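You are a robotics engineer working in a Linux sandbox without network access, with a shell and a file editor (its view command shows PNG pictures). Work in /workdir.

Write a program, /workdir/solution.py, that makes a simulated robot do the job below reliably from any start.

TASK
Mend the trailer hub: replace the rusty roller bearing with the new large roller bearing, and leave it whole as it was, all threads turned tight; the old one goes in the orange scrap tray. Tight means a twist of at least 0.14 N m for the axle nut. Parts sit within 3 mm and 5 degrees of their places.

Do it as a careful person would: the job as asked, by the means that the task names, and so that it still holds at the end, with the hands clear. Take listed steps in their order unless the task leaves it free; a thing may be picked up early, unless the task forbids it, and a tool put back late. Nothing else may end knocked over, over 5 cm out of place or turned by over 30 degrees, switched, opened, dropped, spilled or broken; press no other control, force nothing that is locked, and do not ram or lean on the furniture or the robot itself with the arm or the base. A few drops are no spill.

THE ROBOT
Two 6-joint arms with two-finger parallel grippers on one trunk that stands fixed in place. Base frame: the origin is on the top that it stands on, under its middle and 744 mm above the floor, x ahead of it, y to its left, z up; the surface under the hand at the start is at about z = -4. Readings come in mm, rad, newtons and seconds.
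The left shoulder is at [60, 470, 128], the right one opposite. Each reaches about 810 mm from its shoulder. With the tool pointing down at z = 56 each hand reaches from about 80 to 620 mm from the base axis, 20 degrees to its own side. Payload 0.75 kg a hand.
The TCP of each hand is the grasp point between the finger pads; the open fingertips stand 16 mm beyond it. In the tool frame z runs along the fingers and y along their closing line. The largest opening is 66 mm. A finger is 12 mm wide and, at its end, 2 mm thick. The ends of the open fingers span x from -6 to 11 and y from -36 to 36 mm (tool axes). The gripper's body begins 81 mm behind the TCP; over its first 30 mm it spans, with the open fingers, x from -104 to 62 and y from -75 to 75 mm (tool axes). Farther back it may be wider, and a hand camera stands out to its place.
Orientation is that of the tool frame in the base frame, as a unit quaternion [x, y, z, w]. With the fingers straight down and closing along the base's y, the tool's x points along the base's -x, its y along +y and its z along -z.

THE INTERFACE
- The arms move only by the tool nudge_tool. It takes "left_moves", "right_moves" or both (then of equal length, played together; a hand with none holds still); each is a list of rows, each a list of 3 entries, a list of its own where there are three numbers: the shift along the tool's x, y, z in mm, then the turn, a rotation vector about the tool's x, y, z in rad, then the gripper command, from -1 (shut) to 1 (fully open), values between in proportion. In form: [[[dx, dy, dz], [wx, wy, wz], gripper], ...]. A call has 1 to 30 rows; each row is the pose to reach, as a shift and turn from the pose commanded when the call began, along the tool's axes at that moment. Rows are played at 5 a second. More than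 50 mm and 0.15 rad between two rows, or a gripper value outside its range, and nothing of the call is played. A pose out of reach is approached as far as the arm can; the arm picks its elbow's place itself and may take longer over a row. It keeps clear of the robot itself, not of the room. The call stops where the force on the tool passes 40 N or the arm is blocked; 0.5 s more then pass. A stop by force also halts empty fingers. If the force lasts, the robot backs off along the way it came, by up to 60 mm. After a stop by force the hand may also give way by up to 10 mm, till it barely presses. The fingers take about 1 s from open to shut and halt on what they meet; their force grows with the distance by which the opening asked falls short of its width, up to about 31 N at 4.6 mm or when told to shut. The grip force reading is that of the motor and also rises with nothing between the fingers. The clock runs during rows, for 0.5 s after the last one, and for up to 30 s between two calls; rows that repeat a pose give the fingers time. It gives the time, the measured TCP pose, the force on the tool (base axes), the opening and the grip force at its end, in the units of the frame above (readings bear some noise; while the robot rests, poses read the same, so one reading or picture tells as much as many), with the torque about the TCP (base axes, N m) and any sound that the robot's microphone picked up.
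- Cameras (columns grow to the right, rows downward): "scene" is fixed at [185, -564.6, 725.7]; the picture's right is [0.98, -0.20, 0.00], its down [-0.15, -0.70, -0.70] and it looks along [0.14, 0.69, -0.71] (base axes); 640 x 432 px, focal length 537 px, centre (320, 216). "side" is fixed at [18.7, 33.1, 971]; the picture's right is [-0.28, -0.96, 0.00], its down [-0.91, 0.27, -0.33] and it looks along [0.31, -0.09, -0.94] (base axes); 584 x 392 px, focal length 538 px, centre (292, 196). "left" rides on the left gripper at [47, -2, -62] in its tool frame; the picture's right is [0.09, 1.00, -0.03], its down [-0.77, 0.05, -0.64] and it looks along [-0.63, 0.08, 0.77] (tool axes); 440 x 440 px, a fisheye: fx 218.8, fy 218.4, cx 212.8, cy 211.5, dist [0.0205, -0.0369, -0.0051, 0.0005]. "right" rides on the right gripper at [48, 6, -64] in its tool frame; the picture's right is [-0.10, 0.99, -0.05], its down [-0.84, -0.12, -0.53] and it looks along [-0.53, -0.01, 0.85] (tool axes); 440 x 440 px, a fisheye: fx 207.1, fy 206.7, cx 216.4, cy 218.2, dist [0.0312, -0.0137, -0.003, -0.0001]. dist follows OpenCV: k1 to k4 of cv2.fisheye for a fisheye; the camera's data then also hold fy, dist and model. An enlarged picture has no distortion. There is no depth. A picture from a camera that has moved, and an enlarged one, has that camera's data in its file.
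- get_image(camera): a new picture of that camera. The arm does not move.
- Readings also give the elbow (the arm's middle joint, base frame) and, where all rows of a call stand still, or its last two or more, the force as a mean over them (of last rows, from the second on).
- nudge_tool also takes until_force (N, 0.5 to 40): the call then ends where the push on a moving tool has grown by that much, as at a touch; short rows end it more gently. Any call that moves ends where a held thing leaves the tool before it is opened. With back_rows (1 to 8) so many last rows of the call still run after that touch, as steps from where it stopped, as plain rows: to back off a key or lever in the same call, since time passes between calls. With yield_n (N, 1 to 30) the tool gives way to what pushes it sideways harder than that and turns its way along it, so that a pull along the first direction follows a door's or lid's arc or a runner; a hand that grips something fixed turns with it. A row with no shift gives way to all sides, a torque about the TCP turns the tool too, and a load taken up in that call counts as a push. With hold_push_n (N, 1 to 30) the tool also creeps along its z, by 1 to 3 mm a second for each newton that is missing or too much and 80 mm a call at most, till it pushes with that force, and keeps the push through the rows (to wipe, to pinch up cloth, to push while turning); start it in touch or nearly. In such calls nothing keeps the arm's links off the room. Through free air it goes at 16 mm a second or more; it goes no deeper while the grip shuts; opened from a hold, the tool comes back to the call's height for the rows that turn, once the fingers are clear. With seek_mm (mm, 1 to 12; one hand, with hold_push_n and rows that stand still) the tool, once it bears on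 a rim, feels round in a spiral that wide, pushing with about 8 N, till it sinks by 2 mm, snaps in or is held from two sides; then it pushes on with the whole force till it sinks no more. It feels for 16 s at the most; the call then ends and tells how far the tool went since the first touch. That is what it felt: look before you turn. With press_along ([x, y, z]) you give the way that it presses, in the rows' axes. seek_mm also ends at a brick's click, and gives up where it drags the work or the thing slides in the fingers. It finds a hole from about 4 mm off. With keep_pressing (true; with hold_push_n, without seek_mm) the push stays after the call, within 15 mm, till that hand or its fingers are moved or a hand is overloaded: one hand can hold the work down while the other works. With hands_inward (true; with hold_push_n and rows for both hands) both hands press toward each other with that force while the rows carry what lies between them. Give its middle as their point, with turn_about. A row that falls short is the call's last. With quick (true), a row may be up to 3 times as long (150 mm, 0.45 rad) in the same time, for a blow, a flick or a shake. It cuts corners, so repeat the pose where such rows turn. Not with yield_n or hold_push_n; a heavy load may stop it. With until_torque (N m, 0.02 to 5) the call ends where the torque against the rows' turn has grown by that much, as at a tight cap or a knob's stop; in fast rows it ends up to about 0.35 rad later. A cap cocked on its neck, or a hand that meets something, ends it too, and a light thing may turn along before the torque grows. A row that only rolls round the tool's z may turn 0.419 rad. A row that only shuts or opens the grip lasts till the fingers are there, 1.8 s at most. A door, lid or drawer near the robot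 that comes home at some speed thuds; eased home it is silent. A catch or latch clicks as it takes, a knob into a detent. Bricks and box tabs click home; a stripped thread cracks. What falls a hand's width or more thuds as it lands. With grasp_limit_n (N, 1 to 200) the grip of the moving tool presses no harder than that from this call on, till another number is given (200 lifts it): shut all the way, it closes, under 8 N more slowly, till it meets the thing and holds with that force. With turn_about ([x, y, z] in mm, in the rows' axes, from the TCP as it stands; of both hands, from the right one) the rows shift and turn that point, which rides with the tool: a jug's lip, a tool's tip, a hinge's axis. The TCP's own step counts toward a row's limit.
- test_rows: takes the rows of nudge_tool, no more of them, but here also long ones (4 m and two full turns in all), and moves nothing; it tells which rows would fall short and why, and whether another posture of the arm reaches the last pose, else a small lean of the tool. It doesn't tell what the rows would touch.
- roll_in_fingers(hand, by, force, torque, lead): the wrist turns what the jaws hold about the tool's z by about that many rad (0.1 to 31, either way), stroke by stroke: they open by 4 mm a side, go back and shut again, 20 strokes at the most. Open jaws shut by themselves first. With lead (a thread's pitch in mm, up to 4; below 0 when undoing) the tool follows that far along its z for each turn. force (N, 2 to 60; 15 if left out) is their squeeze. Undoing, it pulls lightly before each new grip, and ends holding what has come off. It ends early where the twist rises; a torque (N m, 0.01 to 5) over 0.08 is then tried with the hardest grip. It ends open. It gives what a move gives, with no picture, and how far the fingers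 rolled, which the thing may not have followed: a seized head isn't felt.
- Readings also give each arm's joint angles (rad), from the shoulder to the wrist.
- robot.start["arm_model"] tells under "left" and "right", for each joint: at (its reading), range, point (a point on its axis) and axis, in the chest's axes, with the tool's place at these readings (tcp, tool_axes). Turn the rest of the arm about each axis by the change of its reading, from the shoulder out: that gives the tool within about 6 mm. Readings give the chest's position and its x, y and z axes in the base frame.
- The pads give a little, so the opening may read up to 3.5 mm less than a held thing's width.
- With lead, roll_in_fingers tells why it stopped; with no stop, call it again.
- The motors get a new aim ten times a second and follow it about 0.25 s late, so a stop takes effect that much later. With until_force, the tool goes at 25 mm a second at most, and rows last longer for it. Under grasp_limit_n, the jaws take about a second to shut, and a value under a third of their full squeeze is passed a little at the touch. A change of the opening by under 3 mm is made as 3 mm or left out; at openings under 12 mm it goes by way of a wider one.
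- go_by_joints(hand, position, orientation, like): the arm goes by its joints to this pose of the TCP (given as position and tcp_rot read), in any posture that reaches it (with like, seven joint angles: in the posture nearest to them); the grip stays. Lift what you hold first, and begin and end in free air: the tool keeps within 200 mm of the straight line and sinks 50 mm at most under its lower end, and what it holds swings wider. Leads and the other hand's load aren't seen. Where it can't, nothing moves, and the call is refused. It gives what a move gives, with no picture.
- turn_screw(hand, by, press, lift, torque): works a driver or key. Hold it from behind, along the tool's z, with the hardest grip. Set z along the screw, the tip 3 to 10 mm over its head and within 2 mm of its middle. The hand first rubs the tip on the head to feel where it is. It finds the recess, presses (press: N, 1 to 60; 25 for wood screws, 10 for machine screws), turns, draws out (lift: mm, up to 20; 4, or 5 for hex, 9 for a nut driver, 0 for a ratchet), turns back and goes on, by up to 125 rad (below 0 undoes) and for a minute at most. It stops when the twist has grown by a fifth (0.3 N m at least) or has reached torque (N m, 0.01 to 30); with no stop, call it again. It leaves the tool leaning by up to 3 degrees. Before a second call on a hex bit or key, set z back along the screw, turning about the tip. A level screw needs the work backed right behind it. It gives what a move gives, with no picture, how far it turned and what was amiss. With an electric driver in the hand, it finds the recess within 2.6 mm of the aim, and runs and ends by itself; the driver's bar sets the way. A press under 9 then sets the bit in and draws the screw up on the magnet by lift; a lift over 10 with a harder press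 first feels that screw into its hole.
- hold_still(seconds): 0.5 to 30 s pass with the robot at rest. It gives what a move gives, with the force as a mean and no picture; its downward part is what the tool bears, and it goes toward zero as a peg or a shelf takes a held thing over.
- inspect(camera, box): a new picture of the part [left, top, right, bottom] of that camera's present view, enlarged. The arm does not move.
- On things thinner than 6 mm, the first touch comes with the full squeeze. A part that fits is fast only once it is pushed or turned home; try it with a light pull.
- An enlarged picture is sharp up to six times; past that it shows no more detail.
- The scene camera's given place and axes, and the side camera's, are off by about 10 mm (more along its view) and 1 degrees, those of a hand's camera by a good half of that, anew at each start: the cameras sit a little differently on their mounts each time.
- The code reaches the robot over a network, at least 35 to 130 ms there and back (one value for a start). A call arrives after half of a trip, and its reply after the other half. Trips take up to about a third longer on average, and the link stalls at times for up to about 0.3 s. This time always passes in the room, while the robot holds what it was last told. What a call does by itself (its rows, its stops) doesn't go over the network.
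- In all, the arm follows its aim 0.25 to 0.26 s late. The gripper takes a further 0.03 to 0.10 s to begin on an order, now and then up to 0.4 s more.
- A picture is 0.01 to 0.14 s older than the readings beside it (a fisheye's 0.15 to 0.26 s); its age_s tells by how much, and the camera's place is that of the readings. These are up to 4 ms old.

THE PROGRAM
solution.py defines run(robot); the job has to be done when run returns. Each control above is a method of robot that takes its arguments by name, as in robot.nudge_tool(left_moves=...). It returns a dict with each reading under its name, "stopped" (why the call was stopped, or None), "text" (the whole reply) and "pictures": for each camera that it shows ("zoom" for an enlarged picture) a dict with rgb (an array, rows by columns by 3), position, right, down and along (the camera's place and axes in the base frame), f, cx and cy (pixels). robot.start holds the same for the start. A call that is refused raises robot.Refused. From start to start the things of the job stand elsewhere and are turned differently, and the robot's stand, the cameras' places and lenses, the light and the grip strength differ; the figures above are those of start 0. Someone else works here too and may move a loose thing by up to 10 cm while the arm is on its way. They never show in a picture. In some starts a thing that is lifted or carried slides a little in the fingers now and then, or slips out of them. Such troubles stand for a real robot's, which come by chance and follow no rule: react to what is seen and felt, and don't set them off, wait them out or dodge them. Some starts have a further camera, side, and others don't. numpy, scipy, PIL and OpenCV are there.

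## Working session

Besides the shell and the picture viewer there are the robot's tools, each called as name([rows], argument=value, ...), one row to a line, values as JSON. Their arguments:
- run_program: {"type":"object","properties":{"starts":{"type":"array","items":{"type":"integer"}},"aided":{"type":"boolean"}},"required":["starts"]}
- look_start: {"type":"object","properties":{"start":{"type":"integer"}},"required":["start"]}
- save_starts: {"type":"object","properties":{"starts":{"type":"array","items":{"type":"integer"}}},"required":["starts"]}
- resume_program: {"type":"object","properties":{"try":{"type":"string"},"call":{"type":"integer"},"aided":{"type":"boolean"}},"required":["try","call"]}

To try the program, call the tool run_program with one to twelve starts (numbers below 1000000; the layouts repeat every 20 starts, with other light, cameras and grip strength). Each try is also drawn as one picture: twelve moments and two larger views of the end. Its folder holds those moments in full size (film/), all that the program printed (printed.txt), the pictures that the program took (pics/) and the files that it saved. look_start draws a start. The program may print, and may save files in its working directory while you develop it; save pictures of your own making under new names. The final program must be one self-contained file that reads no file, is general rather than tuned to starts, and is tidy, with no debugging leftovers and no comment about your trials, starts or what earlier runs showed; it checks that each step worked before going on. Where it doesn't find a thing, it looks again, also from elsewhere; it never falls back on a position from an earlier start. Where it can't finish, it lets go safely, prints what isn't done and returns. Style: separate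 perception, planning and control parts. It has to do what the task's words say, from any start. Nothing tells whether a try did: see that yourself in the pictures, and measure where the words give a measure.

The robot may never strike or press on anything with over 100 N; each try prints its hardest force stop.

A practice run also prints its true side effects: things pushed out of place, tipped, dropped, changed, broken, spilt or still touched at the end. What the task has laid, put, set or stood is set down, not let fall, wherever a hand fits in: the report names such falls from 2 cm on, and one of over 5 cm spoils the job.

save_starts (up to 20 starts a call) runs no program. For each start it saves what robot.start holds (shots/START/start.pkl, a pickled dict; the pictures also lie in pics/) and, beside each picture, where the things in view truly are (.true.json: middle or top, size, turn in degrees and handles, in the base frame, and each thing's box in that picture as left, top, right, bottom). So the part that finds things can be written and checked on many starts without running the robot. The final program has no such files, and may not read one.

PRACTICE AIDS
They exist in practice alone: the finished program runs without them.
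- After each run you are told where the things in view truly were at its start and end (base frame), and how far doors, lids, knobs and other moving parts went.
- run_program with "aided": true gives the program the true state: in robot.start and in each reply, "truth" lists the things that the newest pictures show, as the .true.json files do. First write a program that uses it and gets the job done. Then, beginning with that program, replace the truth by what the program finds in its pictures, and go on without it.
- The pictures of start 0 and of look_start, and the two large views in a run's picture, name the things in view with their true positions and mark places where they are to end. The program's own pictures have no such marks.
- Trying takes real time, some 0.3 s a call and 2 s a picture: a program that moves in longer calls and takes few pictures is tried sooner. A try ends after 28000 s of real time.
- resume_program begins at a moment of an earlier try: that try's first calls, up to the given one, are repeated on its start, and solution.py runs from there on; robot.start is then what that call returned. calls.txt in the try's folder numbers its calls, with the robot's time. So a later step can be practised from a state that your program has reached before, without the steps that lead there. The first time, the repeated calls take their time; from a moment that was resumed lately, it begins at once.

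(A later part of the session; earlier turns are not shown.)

```bash
cd /workdir && cat src/60_skills.py
```

```text
# =============================================================================
# Control: what a hand does with the parts
# =============================================================================


class Hand:
    """Looks at, takes, carries and sets down parts with one arm."""

    def __init__(self, rig, arm, bench):
        self.rig, self.arm, self.bench = rig, arm, bench
        self.part = None   # what it holds
        self.grasp = None  # that part's pose in the tool's frame
        self.width = 0.0   # what the fingers read when they took it

    # ----- moving -----

    def move(self, goal, pace=30.0, free=True, **stops):
        """Go straight to a pose. Tells whether one of the given stops ended the move."""
        stopped = self.rig.glide({self.arm: goal}, pace, free, **stops)
        self.check_hold(stopped)
        if stopped and not stops:
            raise Failure(f"the {self.arm.hand} hand was stopped: {stopped}")
        return bool(stopped)

    def bear(self, force):
        """Pull (or, below zero, press) with this force. Gives how far the hand rose."""
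        before = self.arm.pose.p[2]
        self.check_hold(self.rig.bear(self.arm, force))
        return self.arm.pose.p[2] - before

    def check_hold(self, stopped):
        """Keep track of the held part, and notice when it has left the fingers."""
        part = self.part
        if part is None:
            return
        if stopped:
            self.rig.call("hold_still", seconds=1.0)
        self.bench.put(part, self.bench.bodies[part].at(self.arm.pose @ self.grasp))
        if self.arm.opening < self.width - 8:
            self.open(opening_for(part, self.bench.scale))
            self.bench.lost.add(part)
            raise Failure(f"the {part.name} slipped out of the fingers")

    def travel(self, goal):
        for pose in plan_way(self.arm, self.bench, self.part, goal):
            self.move(pose, 20.0 if self.part else 30.0)
            if not self.arm.aim_known:
                self.rig.restate_aim(self.arm)
                self.move(pose)

    def rest(self):
        if level_distance(self.arm.pose.p, rest_pose(self.arm).p) > 30:
            self.travel(rest_pose(self.arm))

    # ----- looking -----

    def glance(self, part, reach):
        """Check from where the hand is that the part lies about where it should."""
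        self.confirm(part, [self.rig.look(self.arm, self.bench.bodies[part].hull(reach + 6))], reach)

    def confirm(self, part, views, reach):
        """Find a standing part in the views: along the spindle if it is on that, else around its place."""
        bench = self.bench
        body = bench.bodies[part]
        if bench.on_spindle(part):
            foot = bench.spindle.pose.at_height(body.pose.p[2]).p
            shifts, doubt = lattice([1, 1, max(reach, 8)], 2.0), [0.7, 0.7, 2, 1.5, 1.5, 15]
        else:
            foot, shifts, doubt = body.pose.p, lattice([reach, reach, 0], 2.0), [2, 2, 1, 1, 1, 15]
        body = body.at(Pose(foot, turn(body.pose.heading * UP)))
        self.accept(part, locate(views, [body], shifts, 2.0, doubt, bench.others(part)))

    def views_around(self, points, yaws=(-1.0, 0.0, 1.0)):
        """Enlarged pictures of the points from several sides."""
        middle = points.mean(0)
        views = []
        self.open(FULL_OPENING)
        for yaw in sorted(yaws, key=lambda yaw: -yaw * self.arm.yaw(self.arm.pose)):
            self.travel(clear_vantage(self.arm, self.bench, middle, yaw))
            views.append(self.rig.look(self.arm, points))
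        return views

    def examine(self, part):
        """Measure from several sides how high over its seat a part sits on the spindle."""
        self.confirm(part, self.views_around(self.bench.bodies[part].hull(18)), 14)
        return self.bench.rise(part)

    def accept(self, part, sighting):
        if not sighting.sure:
            self.bench.lost.add(part)
            raise Failure(f"the {part.name} is not where it was")
        self.bench.put(part, sighting.body)

    def check_grasp(self, slide=6):
        """See how the held part sits in the fingers."""
        body = self.bench.bodies[self.part]
        view = self.rig.look(self.arm, body.hull(10))
        axes, pivot = view.tool.R, view.tool.apply(PAD - [0, 0, 6])
        trials = [body.turned(axes[:, 1] * angle, pivot) for angle in (0, -0.12, 0.12, -0.25, 0.25)]
        riders = [self.bench.bodies[rider] for rider in self.bench.load(self.part)[1:]]
        sighting = locate([view], trials, lattice([6, 0, slide], 2.0) @ axes.T, 2.0, [2, 0.7, 1.5, 1, 3, 2], riders, axes)
        print('     grasp change', (view.tool.inverse() @ sighting.body.pose).p - self.grasp.p, np.degrees(axes.T @ turn_of(sighting.body.pose.R @ body.pose.R.T)))  #DBG
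        if sighting.sure:
            self.grasp = view.tool.inverse() @ sighting.body.pose
        self.check_hold(None)

    # ----- taking and setting down -----

    def open(self, opening):
        self.part, self.arm.load = None, 0.0
        if abs(self.arm.asked_opening - opening) > 1:
            self.rig.set_fingers(self.arm, opening)

    def shut_on(self, part, **options):
        self.rig.set_fingers(self.arm, 0.0, **options)
        if abs(self.arm.opening - part.width * self.bench.scale) > 4:
            self.open(opening_for(part, self.bench.scale))
            self.bench.lost.add(part)
            raise Failure(f"the fingers missed the {part.name}")
        grasp = self.arm.pose.inverse() @ self.bench.bodies[part].pose
        self.part, self.width = part, self.arm.opening
        self.grasp = grasp.shifted([0, -grasp.apply(UP * part.grip)[1], 0])

    def take(self, part):
        """Grip a part, looking twice on the way down."""
        grip = plan_grip(self.arm, self.bench, part)
        if grip is None:
            raise Failure(f"the {self.arm.hand} hand cannot get at the {part.name}")
        self.open(FULL_OPENING)
        for gap, reach in ((40, 16), (10, 6)):
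            top = max(self.bench.bodies[own].heights()[1] for own in self.bench.load(part))
            self.travel(grip.shifted(UP * (top + gap - grip.apply(PAD)[2])))
            before = self.bench.bodies[part].pose
            self.glance(part, reach)
            after = self.bench.bodies[part].pose
            spin = wrapped(after.heading - before.heading, part.shape.PERIOD) if part.shape.PERIOD else 0.0
            grip = grip.turned(spin * UP, before.p).shifted(after.p - before.p)
        self.open(opening_for(part, self.bench.scale))
        self.move(grip, 6.0)
        self.rig.trim(self.arm, grip.apply(PAD))
        self.shut_on(part)

    def lift(self):
        """Lift the held part; from the spindle, till it is clear of the spindle's top."""
        foot = self.bench.bodies[self.part].pose.p + 25 * UP
        if self.bench.on_spindle(self.part):
            foot = self.bench.spindle.pose.at_height(self.bench.spindle_top + LIFT_MARGIN).p
        self.arm.load = self.part.weight
        self.move(holding_upright(self.grasp, foot, self.arm.pose.heading), 6.0)

    def let_go(self):
        part = self.part
        self.arm.load = 0.0
        self.bear(0.0)
        self.open(opening_for(part, self.bench.scale))
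        top = max(self.bench.bodies[own].heights()[1] for own in self.bench.load(part))
        self.move(self.arm.pose.at_height(top + FINGERTIP + 15), 10.0)
        self.open(FULL_OPENING)

    def set_down(self, foot):
        """Stand the held part on its foot, and see that it stays there."""
        part = self.part
        heading = plan_release(self.arm, self.bench, part, self.grasp, foot)
        self.travel(holding_upright(self.grasp, foot + 18 * UP, heading))
        self.check_grasp()
        self.move(holding_upright(self.grasp, foot + 5 * UP, heading), 6.0)
        for sink in (1.0, 3.0, 5.0):
            self.move(holding_upright(self.grasp, foot - sink * UP, heading), 3.0, free=False)
            if self.bench.bodies[part].heights()[0] < foot[2] + 1.0:
                break
        self.let_go()
        self.bench.put(part, self.bench.bodies[part].at(Pose(foot, turn(self.bench.bodies[part].pose.heading * UP))))
        self.glance(part, 8)


class Fitter(Hand):
    """A hand that also takes parts off the spindle and puts them on."""

    TIGHT = 0.33  # the twist that the nut is given

    # ----- the parts that slide on -----

    def on_axis(self, z, yaw=None):
        """The pose that holds the part on the spindle's axis with its foot at this height."""
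        if yaw is None:
            return holding_on_spindle(self.arm, self.bench, self.part, self.grasp, z)
        foot = self.bench.spindle.pose.at_height(z).p
        return holding_upright(self.grasp, foot, self.arm.bearing_to(foot) + yaw)

    def centre(self, z, yaw=None, pace=6.0):
        """Bring the held part onto the axis with its foot at this height."""
        self.move(self.on_axis(z, yaw), pace, free=False)
        up = UP * self.part.shape.height * self.bench.scale / 2
        self.rig.trim(self.arm, self.bench.spindle.pose.at_height(z).p + up, self.grasp.apply(up), height=3.0)
        self.check_hold(None)

    def bring_over(self, yaw=None):
        z = self.bench.spindle_top + LIFT_MARGIN
        self.travel(self.on_axis(z, yaw))
        self.check_grasp()
        self.centre(z - 5, yaw)

    def slide_on(self):
        """Lower the held part along the spindle onto its seat."""
        part, bench = self.part, self.bench
        seat = bench.seated(part).pose.p[2]
        self.bring_over()
        for rise in (62, 40, 22, 8):
            if seat + rise < bench.spindle_top:
                self.centre(seat + rise)
        self.move(self.on_axis(seat - 2), 3.0, free=False)
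        self.arm.load = 0.0
        self.bear(-6.0)
        self.let_go()

    # ----- the nut -----

    def upright_at(self, z, yaw):
        """The upright tool with its fingertips round the axis at this height."""
        point = self.bench.spindle.pose.at_height(z).p
        return tool_at(point, self.arm.bearing_to(point) + yaw)

    def stroke(self, yaw, z, most_torque):
        """Turn the held part to this yaw. Gives the angle turned and whether the torque ended it."""
        before = self.arm.yaw(self.arm.pose)
        stopped = self.move(self.upright_at(z, yaw), free=False, until_torque=most_torque)
        return self.arm.yaw(self.arm.pose) - before, stopped

    def grip_nut(self, way):
        """Grip the nut by its flats, with the wrist wound back for a stroke this way."""
        bench = self.bench

        def grip(gap):
            body = bench.bodies[NUT]
            start = -way * (STROKE - 0.4)
            yaw = start + wrapped(body.pose.heading - self.arm.bearing_to(body.middle) - start, NUT.shape.PERIOD)
            return self.upright_at(body.place(UP * NUT.grip)[2] + gap, yaw)

        self.open(opening_for(NUT, bench.scale) + 8)
        if not self.arm.aim_known or level_distance(self.arm.pose.apply(PAD), bench.spindle.pose.p) > 5:
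            self.travel(grip(25.0))
        self.move(grip(1.0), 6.0)
        self.glance(NUT, 4)
        self.move(grip(0.0), 3.0)
        self.rig.trim(self.arm, grip(0.0).apply(PAD), within=0.8, height=1.2)
        self.shut_on(NUT)

    def turn_nut(self, way, most_torque):
        """One stroke on the nut; counter-clockwise (1) undoes it. Tells whether the torque ended it."""
        self.grip_nut(way)
        body, lead = self.bench.bodies[NUT], PITCH * self.bench.scale / (2 * np.pi)
        rise = lead * (way * STROKE - self.arm.yaw(self.arm.pose))
        angle, stopped = self.stroke(way * STROKE, body.place(UP * NUT.grip)[2] + rise, most_torque)
        self.bench.put(NUT, body.turned(angle * UP).shifted(angle * lead * UP))
        self.grasp = self.arm.pose.inverse() @ self.bench.bodies[NUT].pose
        return stopped

    def undo_nut(self):
        """Unscrew the nut; ends with the nut in the fingers."""
        self.examine(NUT)
        for _ in range(16):
            near_the_end = self.bench.rise(NUT) > (THREAD_LENGTH - 3) * self.bench.scale
            self.turn_nut(1, 0.25 if near_the_end else 0.8)
            if near_the_end:
                if self.comes_off(15.0):
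                    return
                self.bear(0.0)
        raise Failure("the nut does not come off")

    def comes_off(self, force):
        """Pull at the held part for as long as it follows. Tells whether it came."""
        free = self.arm.pose.p[2] + 4
        while self.bear(force) > 0.6:
            if self.arm.pose.p[2] > free:
                return True
        return False

    def start_nut(self):
        """Set the held nut on the thread and turn it till the thread has it."""
        start = self.bench.seated(NUT, THREAD_LENGTH * self.bench.scale).pose.p[2]
        self.bring_over(STROKE)
        self.move(self.on_axis(start - 2, STROKE), 3.0, free=False)
        self.stroke(-STROKE, self.arm.pose.apply(PAD)[2] - 2.5, 0.2)
        self.let_go()

    def tighten_nut(self):
        """Run the nut down to the washer and give it its twist."""
        self.examine(NUT)
        for _ in range(14):
            if self.turn_nut(-1, 0.2) and self.twist():
                self.let_go()
                return
        raise Failure("the nut does not come tight")

    def twist(self):
        """Twist the gripped nut clockwise by the wrist's spring. Tells whether it withstood that."""
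        arm = self.arm
        for _ in range(6):
            before, aim = arm.q[5], arm.aim.copy()
            aim[5] = before - SIDE[arm.hand] * self.TIGHT / STIFFNESS[5]
            self.check_hold(self.rig.play({arm: [aim, aim]}))
            if abs(arm.q[5] - before) < 0.006 and abs(arm.torque[2]) > 0.7 * self.TIGHT:
                return True
        return False

    # ----- the cap -----

    def draw_steadily(self):
        """Pull till the held cap is heard to unclip, then keep drawing it. Tells whether the hand rose."""
        for force in (10.0, 16.0, 22.0, 28.0):
            if "pop" not in self.rig.sounds and self.comes_off(force):
                return True
        for _ in range(15):
            if self.comes_off(17.0):
                return True
            self.rig.call("hold_still", seconds=10.0)
        return False

    def pull_cap(self):
        """Pull the cap off; where it holds fast, work it loose by turning. Ends holding it."""
        for attempt in range(6):
            self.rig.sounds.clear()
            self.take(CAP)
            if attempt:
                self.stroke(STROKE, self.arm.pose.apply(PAD)[2] + 2, 0.5)
            while self.draw_steadily():
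                rise = self.bench.rise(CAP)
                self.check_grasp(10)
                if self.bench.rise(CAP) > 12:
                    return
                if self.bench.rise(CAP) < rise - 2:
                    break
            self.let_go()
        raise Failure("the cap does not come off")

    def press_cap(self):
        """Push the held cap home and try it with a light pull. Tells whether it is fast."""
        seat = self.bench.seated(CAP).pose.p[2]
        self.bring_over()
        self.centre(seat + 20)
        self.centre(seat + 7)
        self.move(self.on_axis(seat - 1), 3.0, free=False)
        for force in (10.0, 18.0, 25.0, 30.0):
            self.bear(-force)
        self.bear(0.0)
        fast = not self.comes_off(3.0)
        self.let_go()
        return fast
```

```bash
cd /workdir && cat src/70_job.py && cat exp_full.py && cat build.py && cat ed.py
```

```text
# =============================================================================
# The job
# =============================================================================

STACK = (NEW, HUB, SMALL, WASHER, NUT, CAP)
MOST_MISHAPS = 4  # in any one step


def find_hub(rig, survey):
    """Find the hub by its red cap and measure it from close by. Gives the nearer arm and the bodies."""
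    level = CAP.seat + 12
    for cap in peaks(paint_on_level(survey, "red", level, 40), level, 3):
        arm, other = sorted(rig.arms.values(), key=lambda one: level_distance(one.chain.shoulder, cap))
        rig.glide({other: rest_pose(other)})
        bodies = assembled_hub(cap - (level + 4) * UP, 1.0, 0.0)
        for reach, yaws in ((20, (-0.9, 0.9)), (5, (1.5, 0.5, -0.5, -1.5))):
            spindle, views = bodies[0], []
            for yaw in yaws:
                rig.glide({arm: vantage(arm, spindle.pose.p, 155 + reach, yaw, 40)})
                views.append(rig.look(arm, np.vstack([body.hull(reach + 5) for body in bodies[1:]])))
            bodies = measure_hub(views, spindle, reach)
            if bodies is None:
                break
        else:
            return arm, bodies
    raise Failure("the hub is not to be seen")


class Job:
    """Decides from what lies where which step comes next, and has the hands do it."""

    def __init__(self, robot):
        self.rig = Rig(robot)
        calibration = calibrate(self.rig)
        survey = [shot.view for shot in calibration.shots]
        arm, bodies = find_hub(self.rig, survey)
        self.bench = Bench(arm, *bodies, survey, calibration.room_points())
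        self.fitter = Fitter(self.rig, arm, self.bench)
        self.helper = Hand(self.rig, next(one for one in self.rig.arms.values() if one is not arm), self.bench)
        self.fitted = set()

    def use(self, hand):
        """Get the other hand out of the way."""
        (self.helper if hand is self.fitter else self.fitter).rest()
        return hand

    def nearest_hand(self, point):
        return min((self.fitter, self.helper), key=lambda hand: level_distance(hand.arm.chain.shoulder, point))

    def hand_for(self, point):
        """The fitter if it reaches the point easily, else the nearer hand."""
        arm = self.fitter.arm
        easy = arm.reaches(tool_at(point + 60 * UP, arm.bearing_to(point)))
        return self.fitter if easy else self.nearest_hand(point)

    def next_step(self):
        bench = self.bench
        if self.fitter.part or self.helper.part:
            return self.free_hand, self.fitter.part or self.helper.part
        if bench.lost:
            return self.find, min(bench.lost, key=lambda part: part.seat)
        in_the_way = [part for part in bench.bodies
                      if bench.on_spindle(part) and part not in self.fitted and part not in bench.riders]
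        if in_the_way:
            return self.take_off, max(in_the_way, key=lambda part: bench.bodies[part].heights()[1])
        if not bench.in_tray(RUSTY):
            return self.scrap, RUSTY
        return next(((self.put_on, part) for part in STACK if part not in self.fitted), None)

    def finish(self):
        """Do step after step; after a mishap, free the hands and go on from how things lie."""
        mishaps = collections.Counter()
        for step, part in iter(self.next_step, None):
            checkpoint(self, f'{step.__name__} {part.name}')  #DBG
            try:
                step(part)
            except (Failure, self.rig.robot.Refused) as mishap:
                print(f"Mishap: {mishap}")
                mishaps[step, part] += 1
                if mishaps[step, part] > MOST_MISHAPS:
                    raise

    def free_hand(self, part):
        """Put down what a hand still holds."""
        hand = self.fitter if self.fitter.part is part else self.helper
        if not self.bench.on_spindle(part) or self.bench.rise(part) > (14 if part is NUT else 6):
            hand.lift()
            self.park(hand)
        else:
            hand.let_go()

    def find(self, part):
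        body = self.bench.bodies[part]
        hand = self.use(self.hand_for(body.middle))
        hand.open(FULL_OPENING)
        body = body.at(Pose(body.pose.at_height(self.bench.table).p, turn(body.pose.heading * UP)))
        views = []
        for yaw in (-0.6, 0.6):
            hand.travel(vantage(hand.arm, body.pose.p, 155, yaw, 60))
            views.append(self.rig.look(hand.arm))
        for trial in best_trials(views, [body], lattice([130, 130, 0], 4.0), 2.0, [], 3):
            close = hand.views_around(trial.hull(20), (-0.6, 0.6))
            sighting = locate(close, [trial], lattice([10, 10, 5], 2.5), 2.5, [3, 3, 2, 2, 2, 15])
            if sighting.sure:
                break
        hand.accept(part, sighting)

    def park(self, hand, to_pass_on=False):
        foot = plan_parking(self.bench, hand.part, list(self.rig.arms.values()), to_pass_on)
        hand.set_down(foot)

    def fetch(self, hand, part):
        """Have the hand lift the part; where it cannot reach, the other hand passes it on."""
        if self.hand_for(self.bench.bodies[part].pose.p) is not hand and not plan_grip(hand.arm, self.bench, part, 0.0):
            giver = self.use(self.helper if hand is self.fitter else self.fitter)
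            giver.take(part)
            giver.lift()
            self.park(giver, to_pass_on=True)
        self.use(hand).take(part)
        hand.lift()

    def take_off(self, part):
        hand = self.use(self.fitter)
        if part is RUSTY:
            return self.scrap(part)
        if part is CAP:
            hand.pull_cap()
        elif part is NUT:
            hand.undo_nut()
        else:
            hand.take(part)
        hand.lift()
        self.park(hand)

    def look_at_tray(self):
        bench = self.bench
        for height, yaw in ((150, 0.0), (150, 0.8), (190, -0.8), (190, 0.0)):
            hand = self.use(self.hand_for(bench.tray.pose.p))
            hand.open(FULL_OPENING)
            hand.travel(vantage(hand.arm, bench.tray.pose.p, height, yaw, 0))
            tray = find_tray(self.rig.look(hand.arm), bench.table)
            if tray is not None:
                bench.tray = tray
                print('   tray', tray.pose.p, tray.size, np.degrees(tray.pose.heading))  #DBG
                return
        raise Failure("the scrap tray is not to be seen")

    def scrap(self, part):
        self.look_at_tray()
        tray = self.bench.tray
        hand = self.hand_for(tray.pose.p)
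        self.fetch(hand, part)
        hand.set_down(tray.pose.p)

    def put_on(self, part):
        hand = self.fitter
        self.fetch(hand, part)
        if part is NUT:
            hand.start_nut()
            hand.tighten_nut()
        elif part is CAP:
            if not hand.press_cap():
                raise Failure("the cap does not hold")
        else:
            hand.slide_on()
        if abs(hand.examine(part)) > 2.0:
            raise Failure(f"the {part.name} is not on its seat")
        self.fitted.update(self.bench.load(part))

    def leave(self):
        """Put down whatever is held and take the hands away."""
        for hand in (self.fitter, self.helper):
            for action in (lambda: hand.part and self.free_hand(hand.part), lambda: hand.part and hand.let_go(), hand.rest):
                with contextlib.suppress(Failure, self.rig.robot.Refused):
                    action()

    def not_done(self):
        undone = [f"the {part.name} is not fitted" for part in STACK if part not in self.fitted]
        return undone + ["the rusty bearing is not in the tray"] * (not self.bench.in_tray(RUSTY))


def run(robot):
    try:
        job = Job(robot)
    except (Failure, robot.Refused) as mishap:
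        print(f"Nothing is done: {mishap}.")
        return
    with contextlib.suppress(Failure, robot.Refused):
        job.finish()
    job.leave()
    print("Not done: " + "; ".join(job.not_done()) + "." if job.not_done() else "The hub is mended.")
def experiment(robot,job):
    job=job or Job(robot)
    try: job.finish();print('DONE')
    except (Failure,robot.Refused): print('GAVE UP',job.not_done())
    checkpoint(job,'end');job.leave()
"""build.py final | build.py exp.py [runs/xxx/state_N.pkl]"""
import sys,glob,base64,zlib,re
src=''.join(open(f).read() for f in sorted(glob.glob('src/*.py')))
if sys.argv[1]=='final':
    src=''.join(l for l in src.splitlines(True) if not l.rstrip().endswith('#DBG')).rstrip()+'\n'
else:
    src+='\n'+open('devhooks.py').read()+open(sys.argv[1]).read()
    if len(sys.argv)>2:
        src+=f"\nSTATE_N={re.findall(r'state_(\d+)',sys.argv[2])[0]}\nSTATE={base64.b64encode(zlib.compress(open(sys.argv[2],'rb').read()))!r}\n"
open('solution.py','w').write(src);compile(src,'solution.py','exec');print(len(src),'bytes')
def sub(p,*pairs):
    p='/workdir/src/'+p;s=open(p).read()
    for a,b in zip(pairs[::2],pairs[1::2]):
        if isinstance(a,tuple):
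            i=s.index(a[0]);j=s.index(a[1],i+1) if a[1] else len(s);s=s[:i]+b+s[j:]
        else:
            assert s.count(a)==1,(s.count(a),a);s=s.replace(a,b)
    open(p,'w').write(s)
```

```bash
cd /workdir && cat src/45_planning.py src/50_control.py
```

```text
# =============================================================================
# Planning: grips, ways and places
# =============================================================================

HAND_BOXES = [((-108, -78, -200), (66, 78, -74)),  # the gripper's body
              ((28, -24, -80), (70, 28, -52))]     # its camera
STROKE = 2.62      # a stroke of the wrist runs from this yaw to the opposite one
LIFT_MARGIN = 12.0  # how high above the spindle's top a part is moved sideways
HUB_REACH = 495.0   # farther out than this, the shoulder is too weak to raise the hand with the hub


def clearance(tool, opening, points):
    """How near the hand comes to the points; below zero it hits them."""
    own = tool.inverse().apply(points)
    gaps = [np.maximum(low - own, own - high) for low, high in HAND_BOXES]
    gaps += [own @ normals.T - reaches for normals, reaches in finger_wedges(opening)]
    return min(gap.max(1).min() for gap in gaps)


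def clearance_under(body, points):
    """How near a carried body comes to the points."""
    return np.maximum(level_distance(points, body.middle) - body.radius, body.heights()[0] - points[:, 2]).min()


def opening_for(part, scale):
    return min(part.width * scale + 18, FULL_OPENING)


def vantage(arm, point, height, yaw=0.0, back=0.0):
    """A pose that shows the point, with the fingertips so high over it and so far short of it."""
    heading = arm.bearing_to(point) + yaw
    return arm.within_reach(tool_at(point + ring(-back, height, [heading])[0], heading))


def rest_pose(arm):
    return tool_at(np.array([250, 370 * SIDE[arm.hand], 235]), -0.4 * SIDE[arm.hand])


def holding_upright(grasp, foot, heading):
    """The tool's pose that holds a part upright on this foot. `grasp` is its pose in the tool."""
    tool = Pose(foot) @ grasp.inverse()
    return tool.turned(UP * (heading - tool.heading), foot)


def holding_on_spindle(arm, bench, part, grasp, z):
    """The tool's pose that holds a part on the spindle's axis; the hub gets its old turn back."""
    foot = bench.spindle.pose.at_height(z).p
    heading = arm.bearing_to(foot)
    if part is HUB:
        exact = bench.hub_heading + grasp.inverse().heading
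        heading = exact if abs(wrapped(exact - heading)) < 1.9 else heading + wrapped(exact - heading, np.pi / 2)
    return holding_upright(grasp, foot, heading)


def grip_headings(part, body, bearing):
    """The tool's headings at which the fingers meet the nut's flats, or pass between the studs."""
    period = part.shape.PERIOD
    if not period:
        return bearing + np.arange(-2.4, 2.5, 0.2)
    phases = [0.0] if part is NUT else period / 2 + np.array([-0.25, 0.0, 0.25])
    yaws = wrapped(body.pose.heading - bearing + np.add.outer(np.arange(0, 6.2, period), phases)).ravel()
    return bearing + yaws[np.abs(yaws) < STROKE + 0.1]


def plan_grip(arm, bench, part, most_lean=0.65):
    """The best pose for gripping the part where it is, or None.

    The tool leans where the arm would else be too short or too weak to hold the part over the spindle.
    """
    body, obstacles = bench.bodies[part], bench.obstacles(part)
    point = body.place(UP * part.grip)
    bearing = arm.bearing_to(point)
    slides = part not in (CAP, NUT)
    options = []
    for heading, lean in itertools.product(grip_headings(part, body, bearing), np.arange(0, most_lean + 0.01, 0.08)):
        poses = [tool_at(point, heading, lean), tool_at(point + 10 * UP, heading, lean)]
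        if slides and (arm is bench.worker or bench.on_spindle(part)):
            grasp = poses[0].inverse() @ body.pose
            poses.append(holding_on_spindle(arm, bench, part, grasp, bench.spindle_top + LIFT_MARGIN))
        lever = max(level_distance(pose.apply(-100 * UP), arm.chain.shoulder) for pose in poses)
        strain = max(lever - HUB_REACH, 0) * (part is HUB)
        room = 15.0 if bench.on_spindle(part) else clearance(poses[0], opening_for(part, bench.scale), obstacles)
        if room > 0:
            options.append((abs(heading - bearing) + 8 * lean + 0.4 * max(15 - room, 0) + 0.2 * strain, poses))
    for _, poses in sorted(options, key=lambda option: option[0]):
        if all(arm.reaches(pose, 0.7 if slides else 0.42) for pose in poses):
            return poses[0]
    return None


def plan_way(arm, bench, part, goal):
    """The corners of a way to the goal that runs just high enough to clear everything."""
    start, obstacles = arm.pose, bench.obstacles(part)
    opening = max(arm.opening, arm.asked_opening)

    def room(tool):
        if part is None:
            return clearance(tool, opening, obstacles)
        body = bench.bodies[part]
        return min(clearance(tool, opening, obstacles),
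                   clearance_under(body.at(tool @ start.inverse() @ body.pose), obstacles) + 4 - part.weight)

    for z in np.arange(bench.table + 40, 250, 6):
        ends = [pose.at_height(max(pose.p[2], z)) for pose in (start, goal)]
        if all(room(tool) > 15 for tool in arm.poses_between(*ends, np.linspace(0, 1, 21))):
            break
    return [end for end, pose in zip(ends, (start, goal)) if z > pose.p[2] + 2] + [goal]


def best_place(bench, radius, arms, taken):
    """The place on the table, in reach of the arms, that best has room for a thing and the fingers."""
    spindle = bench.spindle.pose.p
    busy = cv2.blur(bench.busy.astype(float), (int(2 * (radius + 10) / CELL) | 1,) * 2)
    room = KDTree(taken[:, :2]).query(CELLS[..., :2], distance_upper_bound=200)[0] - radius
    cost = level_distance(CELLS, spindle) / 100 + 6 * busy + (np.maximum(55 - room, 0) / 20) ** 2
    beyond = [CELLS[..., 0] - spindle[0] - 20, np.abs(CELLS[..., 1]) + radius - 340,
              70 + radius - CELLS[..., 0], 160 - level_distance(CELLS, np.zeros(3))]
    beyond += [np.abs(level_distance(CELLS, arm.chain.shoulder) - 395) - 155 for arm in arms]
    cost += np.maximum(beyond, 0).sum(0) / 15
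    return next(peaks(-cost, bench.table, 1))


def plan_parking(bench, part, arms, to_pass_on):
    """Where to set a part aside. Room is kept for the hub, and for passing parts between the arms."""
    taken = bench.obstacles(part)
    if part is HUB or bench.on_spindle(HUB):
        place = best_place(bench, bench.bodies[HUB].radius, [bench.worker], taken)
        if part is HUB and not to_pass_on:
            return place
        taken = np.vstack([taken] + [place + ring(radius, 0) for radius in (10, 30, 54)])
    place = best_place(bench, bench.bodies[part if to_pass_on else NEW].radius, arms, taken)
    if to_pass_on:
        return place
    return best_place(bench, bench.bodies[part].radius, [bench.worker], np.vstack([taken, place + ring(22, 0)]))


def plan_release(arm, bench, part, grasp, foot):
    """The tool's heading for setting a held part down: clear of other things, and with little turning."""
    obstacles, opening = bench.obstacles(part), opening_for(part, bench.scale)
    bearing = arm.bearing_to(foot)
    easy = wrapped(arm.pose.heading - bearing) if part is HUB else 0.0

    def cost(yaw):
        tool = holding_upright(grasp, foot, bearing + yaw)
        return (abs(yaw - easy) + 0.4 * max(15 - clearance(tool, opening, obstacles), 0)
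                + 10 * (not arm.reaches(tool.shifted(20 * UP))))

    return bearing + min([easy, *np.arange(-2.4, 2.5, 0.3)], key=cost)


def clear_vantage(arm, bench, point, yaw):
    """The lowest pose clear of everything from which the hand's camera shows the point aslant."""
    obstacles = bench.obstacles(None)
    for height in np.arange(25, 200, 10):
        pose = vantage(arm, point, height, yaw, 25 + height / 5)
        if clearance(pose.shifted(-15 * UP), 0.0, obstacles) > 5 and clearance(pose, FULL_OPENING, obstacles) > 15:
            break
    return pose


# =============================================================================
# Control: the arms
# =============================================================================


STIFFNESS = np.array([43, 350, 250, 78, 37, 10.4])  # of the joints, in N m per rad
SHOULDER_PACE = 0.05  # the shoulder's longest step in a row; under a load it is slower


class Arm:
    """What is known of one arm: its readings, its errors and what it was last told."""

    def __init__(self, hand, start):
        self.hand = hand
        self.chain = Chain(start["arm_model"][hand], np.array(start["chest position"]))
        self.given_mount = self.chain.tool.inverse() @ View(start["pictures"][hand]).pose
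        self.offsets, self.mount, self.shift = np.zeros(6), self.given_mount, np.zeros(3)
        self.gains = np.ones(3)
        self.learnt_leads = np.zeros((2, 6))
        self.load = 0.0
        self.aim_known = False
        self.read(start)
        self.asked_opening = self.opening
        self.aim = self.q.copy()

    def read(self, reply):
        name = self.hand + "_"
        q = np.array(reply[name + "joint angles"])[self.chain.joints]
        tool, jacobian = self.chain.forward(q)
        axes = Rotation.from_quat(reply[name + "tcp_rot"]).as_matrix()
        miss = np.r_[reply[name + "position"] - tool.p, turn_of(axes @ tool.R.T)]
        trust = np.repeat([0.004, 0.8], 3)
        self.q = q + np.linalg.lstsq(np.vstack([trust[:, None] * jacobian, np.eye(6)]),
                                     np.r_[trust * miss, np.zeros(6)], rcond=None)[0]
        self.opening = reply[name + "gripper_width"]
        self.force = np.array(reply[name + "wrist_force"])
        self.torque = np.array(reply[name + "torque"])

    def pose_at(self, q):
        return self.chain.forward(q + self.offsets)[0].shifted(self.shift)

    @property
    def pose(self):
        """Where the tool truly is."""
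        return self.pose_at(self.q)

    def joints_for(self, pose, near=None, elbow=0.29):
        """The readings at which the tool truly has this pose; None if it is out of reach."""
        q = self.chain.solve(pose.shifted(-self.shift), (self.q if near is None else near) + self.offsets)
        if q is None:
            return None
        q -= self.offsets
        low, high = self.chain.limits.T
        return q if q[2] > elbow and np.all((q > low + 0.03) & (q < high - 0.03)) else None

    def bearing_to(self, point):
        x, y = (np.asarray(point)[:2] - self.chain.shoulder[:2])
        return np.arctan2(y, x)

    def yaw(self, pose):
        """How far a tool pose is turned from facing away from the shoulder."""
        return wrapped(pose.heading - self.bearing_to(pose.p))

    def reaches(self, pose, elbow=0.7):
        """Whether the arm can take this pose without being stretched out."""
        side = SIDE[self.hand]
        usual = np.array([-side * self.bearing_to(pose.p), 0.4, 1.3, 0.0, 1.4, side * self.yaw(pose)])
        return abs(self.yaw(pose)) < 2.75 and self.joints_for(pose, usual, elbow) is not None

    def within_reach(self, pose):
        """The pose, with the wrist drawn toward the shoulder as far as is needed to reach it."""
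        across = np.cross(unit((pose.p - self.chain.shoulder) * [1, 1, 0]), UP)
        for lean in np.arange(0, 0.9, 0.03):
            leaning = pose.turned(across * lean, pose.apply(PAD))
            if self.reaches(leaning, 0.36):
                return leaning
        raise Failure(f"the {self.hand} hand cannot reach {np.round(pose.p)}")

    def lift_per_newton(self, q):
        """The change of the joints' aims that makes the tool bear upward with one newton."""
        return self.chain.forward(q + self.offsets)[1][2] / 1000 / STIFFNESS

    def leads(self, q):
        """How far each joint's aim must lead it against friction and weight (back, forth)."""
        reach = np.linalg.norm((self.chain.forward(q)[0].p - self.chain.shoulder)[:2])
        usual = [[-2.5, -0.085 * reach, -13, -2, -3, -2], [2.5, 4 - 0.02 * reach, 0, 2, 3, 2]]
        return np.array(usual) / 1000 + np.outer([2.3, 0.8], self.load * self.lift_per_newton(q)) + self.learnt_leads

    def aims_along(self, path):
        """Joint aims that take the sticking joints along a path, and each joint's last way."""
        aims, aim, q, ways = [], self.aim.copy(), self.q.copy(), np.full(6, -1)
        for wanted in path:
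            moving = np.abs(wanted - q) > 0.0007
            ways[moving] = (wanted > q)[moving]
            q[moving] = wanted[moving]
            aim = np.where(moving, wanted + self.leads(wanted)[ways, np.arange(6)], aim)
            aims.append(aim)
        return aims, ways

    def learn_leads(self, ways, before):
        change = self.aim - self.q - self.leads(self.q)
        for joint, way in enumerate(ways):
            if way >= 0 and abs(self.q[joint] - before[joint]) > 0.004:
                self.learnt_leads[way, joint] += 0.3 * change[way, joint]
                self.learnt_leads[1 - way, joint] += 0.15 * change[way, joint]

    def in_short_steps(self, aims):
        """The aims, with more put between those that lie too far apart for one row."""
        steps = [self.aim]
        for aim in aims:
            move = self.chain.forward(steps[-1])[0].inverse() @ self.chain.forward(aim)[0]
            count = int(max(np.linalg.norm(move.p) / 45, np.linalg.norm(turn_of(move.R)) / 0.146)) + 1
            steps += list(np.linspace(steps[-1], aim, count + 1)[1:])
        return steps[1:]

    def rows(self, aims):
        origin = self.chain.forward(self.aim)[0].inverse()
        steps = [origin @ self.chain.forward(aim)[0] for aim in aims]
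        grip = float(np.clip(2 * self.asked_opening / FULL_OPENING - 1, -1, 1))
        return [[step.p.tolist(), turn_of(step.R).tolist(), grip] for step in steps]

    def _turn_between(self, begin, goal):
        """The turn about the vertical, the way round that the wrist can go, and the tip that remains."""
        spin = self.yaw(goal) - self.yaw(begin) + self.bearing_to(goal.p) - self.bearing_to(begin.p)
        return spin * UP, turn_of(turn(-spin * UP) @ goal.R @ begin.R.T)

    def poses_between(self, begin, goal, parts):
        """Poses that take the fingertips straight from one pose to another."""
        spin, tip = self._turn_between(begin, goal)
        for part in parts:
            R = turn(part * spin) @ turn(part * tip) @ begin.R
            yield Pose((1 - part) * begin.apply(PAD) + part * goal.apply(PAD) - R @ PAD, R)

    def straight_path(self, goal, pace, turning_pace):
        """Joint angles that take the fingertips straight to the goal, easing in and out."""
        begin = self.pose
        spin, tip = np.linalg.norm(self._turn_between(begin, goal), axis=1)
        length = max(np.linalg.norm(goal.apply(PAD) - begin.apply(PAD)) / pace, np.hypot(spin, 1.4 * tip) / turning_pace)
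        steps = np.ones(int(np.ceil(length + 1e-6)))
        if length > 0.5:
            steps = np.r_[0.5, steps[1:], 0.5, 0.2]
        path = [self.q]
        for pose in self.poses_between(begin, goal, np.cumsum(steps) / steps.sum()):
            q = self.joints_for(pose, path[-1], min(0.2, self.q[2] - 0.02))
            q = self.joints_for(self.within_reach(pose), path[-1]) if q is None else q
            if q is None:
                raise Failure(f"the {self.hand} hand finds no way to {np.round(goal.p)}")
            rows = int(abs(q[1] - path[-1][1]) * (1 + self.load / 2) / SHOULDER_PACE) + 1
            path += list(np.linspace(path[-1], q, rows + 1)[1:])
        return path[1:]


class Rig:
    """Moves the arms and takes pictures, all in true (calibrated) poses."""

    def __init__(self, robot):
        self.robot = robot
        self.arms = {hand: Arm(hand, robot.start) for hand in HANDS}
        self.lenses = {hand: View(robot.start["pictures"][hand]) for hand in HANDS}
        self.at_rest = True
        self.sounds = []

    def call(self, name, **arguments):
        reply = getattr(self.robot, name)(**arguments)
        if "left_position" in reply:
            for arm in self.arms.values():
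                arm.read(reply)
        if reply.get("heard"):
            self.sounds.append(str(reply["heard"]))
        return reply

    def play(self, aims, **options):
        """Send joint aims ({arm: [aim, ...]}) as rows. Gives why it stopped, or None."""
        aims = {arm: arm.in_short_steps(own) for arm, own in aims.items()}
        count = max(map(len, aims.values()))
        for first in range(0, count, 30):
            rows = range(first, min(first + 30, count))
            chunk = {arm: [own[min(k, len(own) - 1)] for k in rows] for arm, own in aims.items()}
            moves = {arm.hand + "_moves": arm.rows(own) for arm, own in chunk.items()}
            stopped = self.call("nudge_tool", **moves, **options)["stopped"]
            self.at_rest = False
            for arm, own in chunk.items():
                arm.aim = arm.q.copy() if stopped else own[-1]
                arm.aim_known &= not stopped
            if stopped:
                return stopped
        return None

    def glide(self, goals, pace=30.0, free=True, turning_pace=0.135, **options):
        """Move tools ({arm: pose}) straight. `free` tells that they touch nothing at the end."""
        plans = {arm: arm.aims_along(arm.straight_path(goal, pace, turning_pace)) for arm, goal in goals.items()}
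        before = {arm: arm.q for arm in goals}
        stopped = self.play({arm: aims for arm, (aims, _) in plans.items()}, **options)
        if free and not stopped:
            for arm, (_, ways) in plans.items():
                arm.learn_leads(ways, before[arm])
        return stopped

    def trim(self, arm, place, point=PAD, within=0.6, height=1.0, tries=10):
        """Edge a point of the tool to a place by the three joints that take the finest steps."""
        for _ in range(tries):
            tool = arm.pose
            miss = place - tool.apply(point)
            if np.linalg.norm(miss[:2]) < within and abs(miss[2]) < height:
                return True
            jacobian = arm.chain.forward(arm.q + arm.offsets)[1]
            rates = jacobian[:3] + np.cross(jacobian[3:].T, tool.R @ point).T
            step = np.zeros(6)
            if abs(miss[2]) < height:
                step[[0, 4]] = np.linalg.solve(rates[:2, [0, 4]], miss[:2])
            else:
                step[[0, 2, 4]] = np.linalg.solve(rates[:, [0, 2, 4]], miss)
            step *= np.abs(step) * np.linalg.norm(rates, axis=0) > within / 2
            step *= min(0.7, 0.03 / (np.abs(step).max() + 1e-9))
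            leads = arm.leads(arm.q)
            taut = arm.q + leads.mean(0) + 0.25 * np.sign(step) * np.ptp(leads, axis=0)
            aim = np.where((taut - arm.aim) * step > 0, taut, arm.aim) + step
            if self.play({arm: [aim]}):
                break
        return False

    def restate_aim(self, arm):
        """Tell the arm in free air to stay, so that its aim is exactly known again."""
        aim = arm.q + (arm.leads(arm.q) - arm.learnt_leads).mean(0)
        pose = arm.chain.forward(aim)[0]
        self.call("go_by_joints", hand=arm.hand, position=pose.p.tolist(),
                  orientation=Rotation.from_matrix(pose.R).as_quat().tolist(),
                  like=np.insert(aim, 2, 0.0).tolist())
        arm.aim, arm.aim_known, self.at_rest = aim, True, False

    def bear(self, arm, force):
        """Pull the tool up (or, below zero, press it down) with about this force where it stands."""
        aim = arm.q + arm.leads(arm.q).mean(0) + force * arm.lift_per_newton(arm.q)
        return self.play({arm: list(np.linspace(arm.aim, aim, 3)[1:])})

    def set_fingers(self, arm, opening, **options):
        arm.asked_opening = min(opening, FULL_OPENING)
        self.play({arm: [arm.aim] * 2}, **options)

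    def look(self, arm, around=None):
        """A hand camera's picture with its true pose; an enlarged one if points to show are given."""
        if not self.at_rest:
            self.call("hold_still", seconds=0.6)
            self.at_rest = True
        box = None if around is None else self.lenses[arm.hand].box_around(around, arm.pose @ arm.mount)
        if box is None:
            view = View(self.call("get_image", camera=arm.hand)["pictures"][arm.hand])
        else:
            view = View(self.call("inspect", camera=arm.hand, box=box)["pictures"]["zoom"])
        correction = arm.pose @ arm.chain.forward(arm.q)[0].inverse()
        view.tool = correction @ view.pose @ arm.given_mount.inverse()
        view.pose, view.opening, view.gains = view.tool @ arm.mount, arm.opening, arm.gains
        return view


# Poses of the right hand for the calibration (the left takes them mirrored, one later):
# x, distance from the middle, z, heading, lean and sway in degrees.
SURVEY = [(300, 110, 200, 0, 0, 0), (300, 260, 250, 60, 20, 0), (200, 110, 215, 0, 28, 0),
          (250, 250, 200, -55, 0, 0), (300, 120, 200, -25, -18, 0), (330, 260, 200, 100, 0, 0),
          (260, 110, 210, 30, 0, 18), (200, 250, 210, 10, 12, -20), (270, 120, 205, -50, 8, 12),
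          (340, 260, 200, 45, -16, 0), (310, 120, 205, 55, 22, 0), (290, 250, 215, -10, 5, 22)]


def calibrate(rig):
    """Look at the room from many poses and work out where the hands truly are."""
    arms = list(rig.arms.values())
    calibration = Calibration({arm.hand: arm.given_mount for arm in arms})
    for arm in arms:
        rig.restate_aim(arm)
    for k in range(len(SURVEY)):
        goals = {}
        for arm in arms:
            side = SIDE[arm.hand]
            x, y, z, *angles = SURVEY[(k + (side > 0)) % len(SURVEY)]
            goals[arm] = Pose([x, side * y, z], tool_axes(*np.radians(angles) * [-side, 1, -side]))
        rig.glide(goals)
        for arm in arms:
            view = rig.look(arm)
            calibration.add(Shot(arm.hand, view, arm.chain, arm.chain.solve(view.tool, arm.q)))
    calibration.solve()
    for arm in arms:
        arm.offsets, arm.mount, arm.shift = calibration.result(arm.hand)
        arm.gains = white_balance([shot.view for shot in calibration.shots if shot.hand == arm.hand])
    for shot in calibration.shots:
        arm = rig.arms[shot.hand]
        shot.view.tool = arm.pose_at(shot.q)
        shot.view.pose, shot.view.gains = shot.view.tool @ arm.mount, arm.gains
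    return calibration
```

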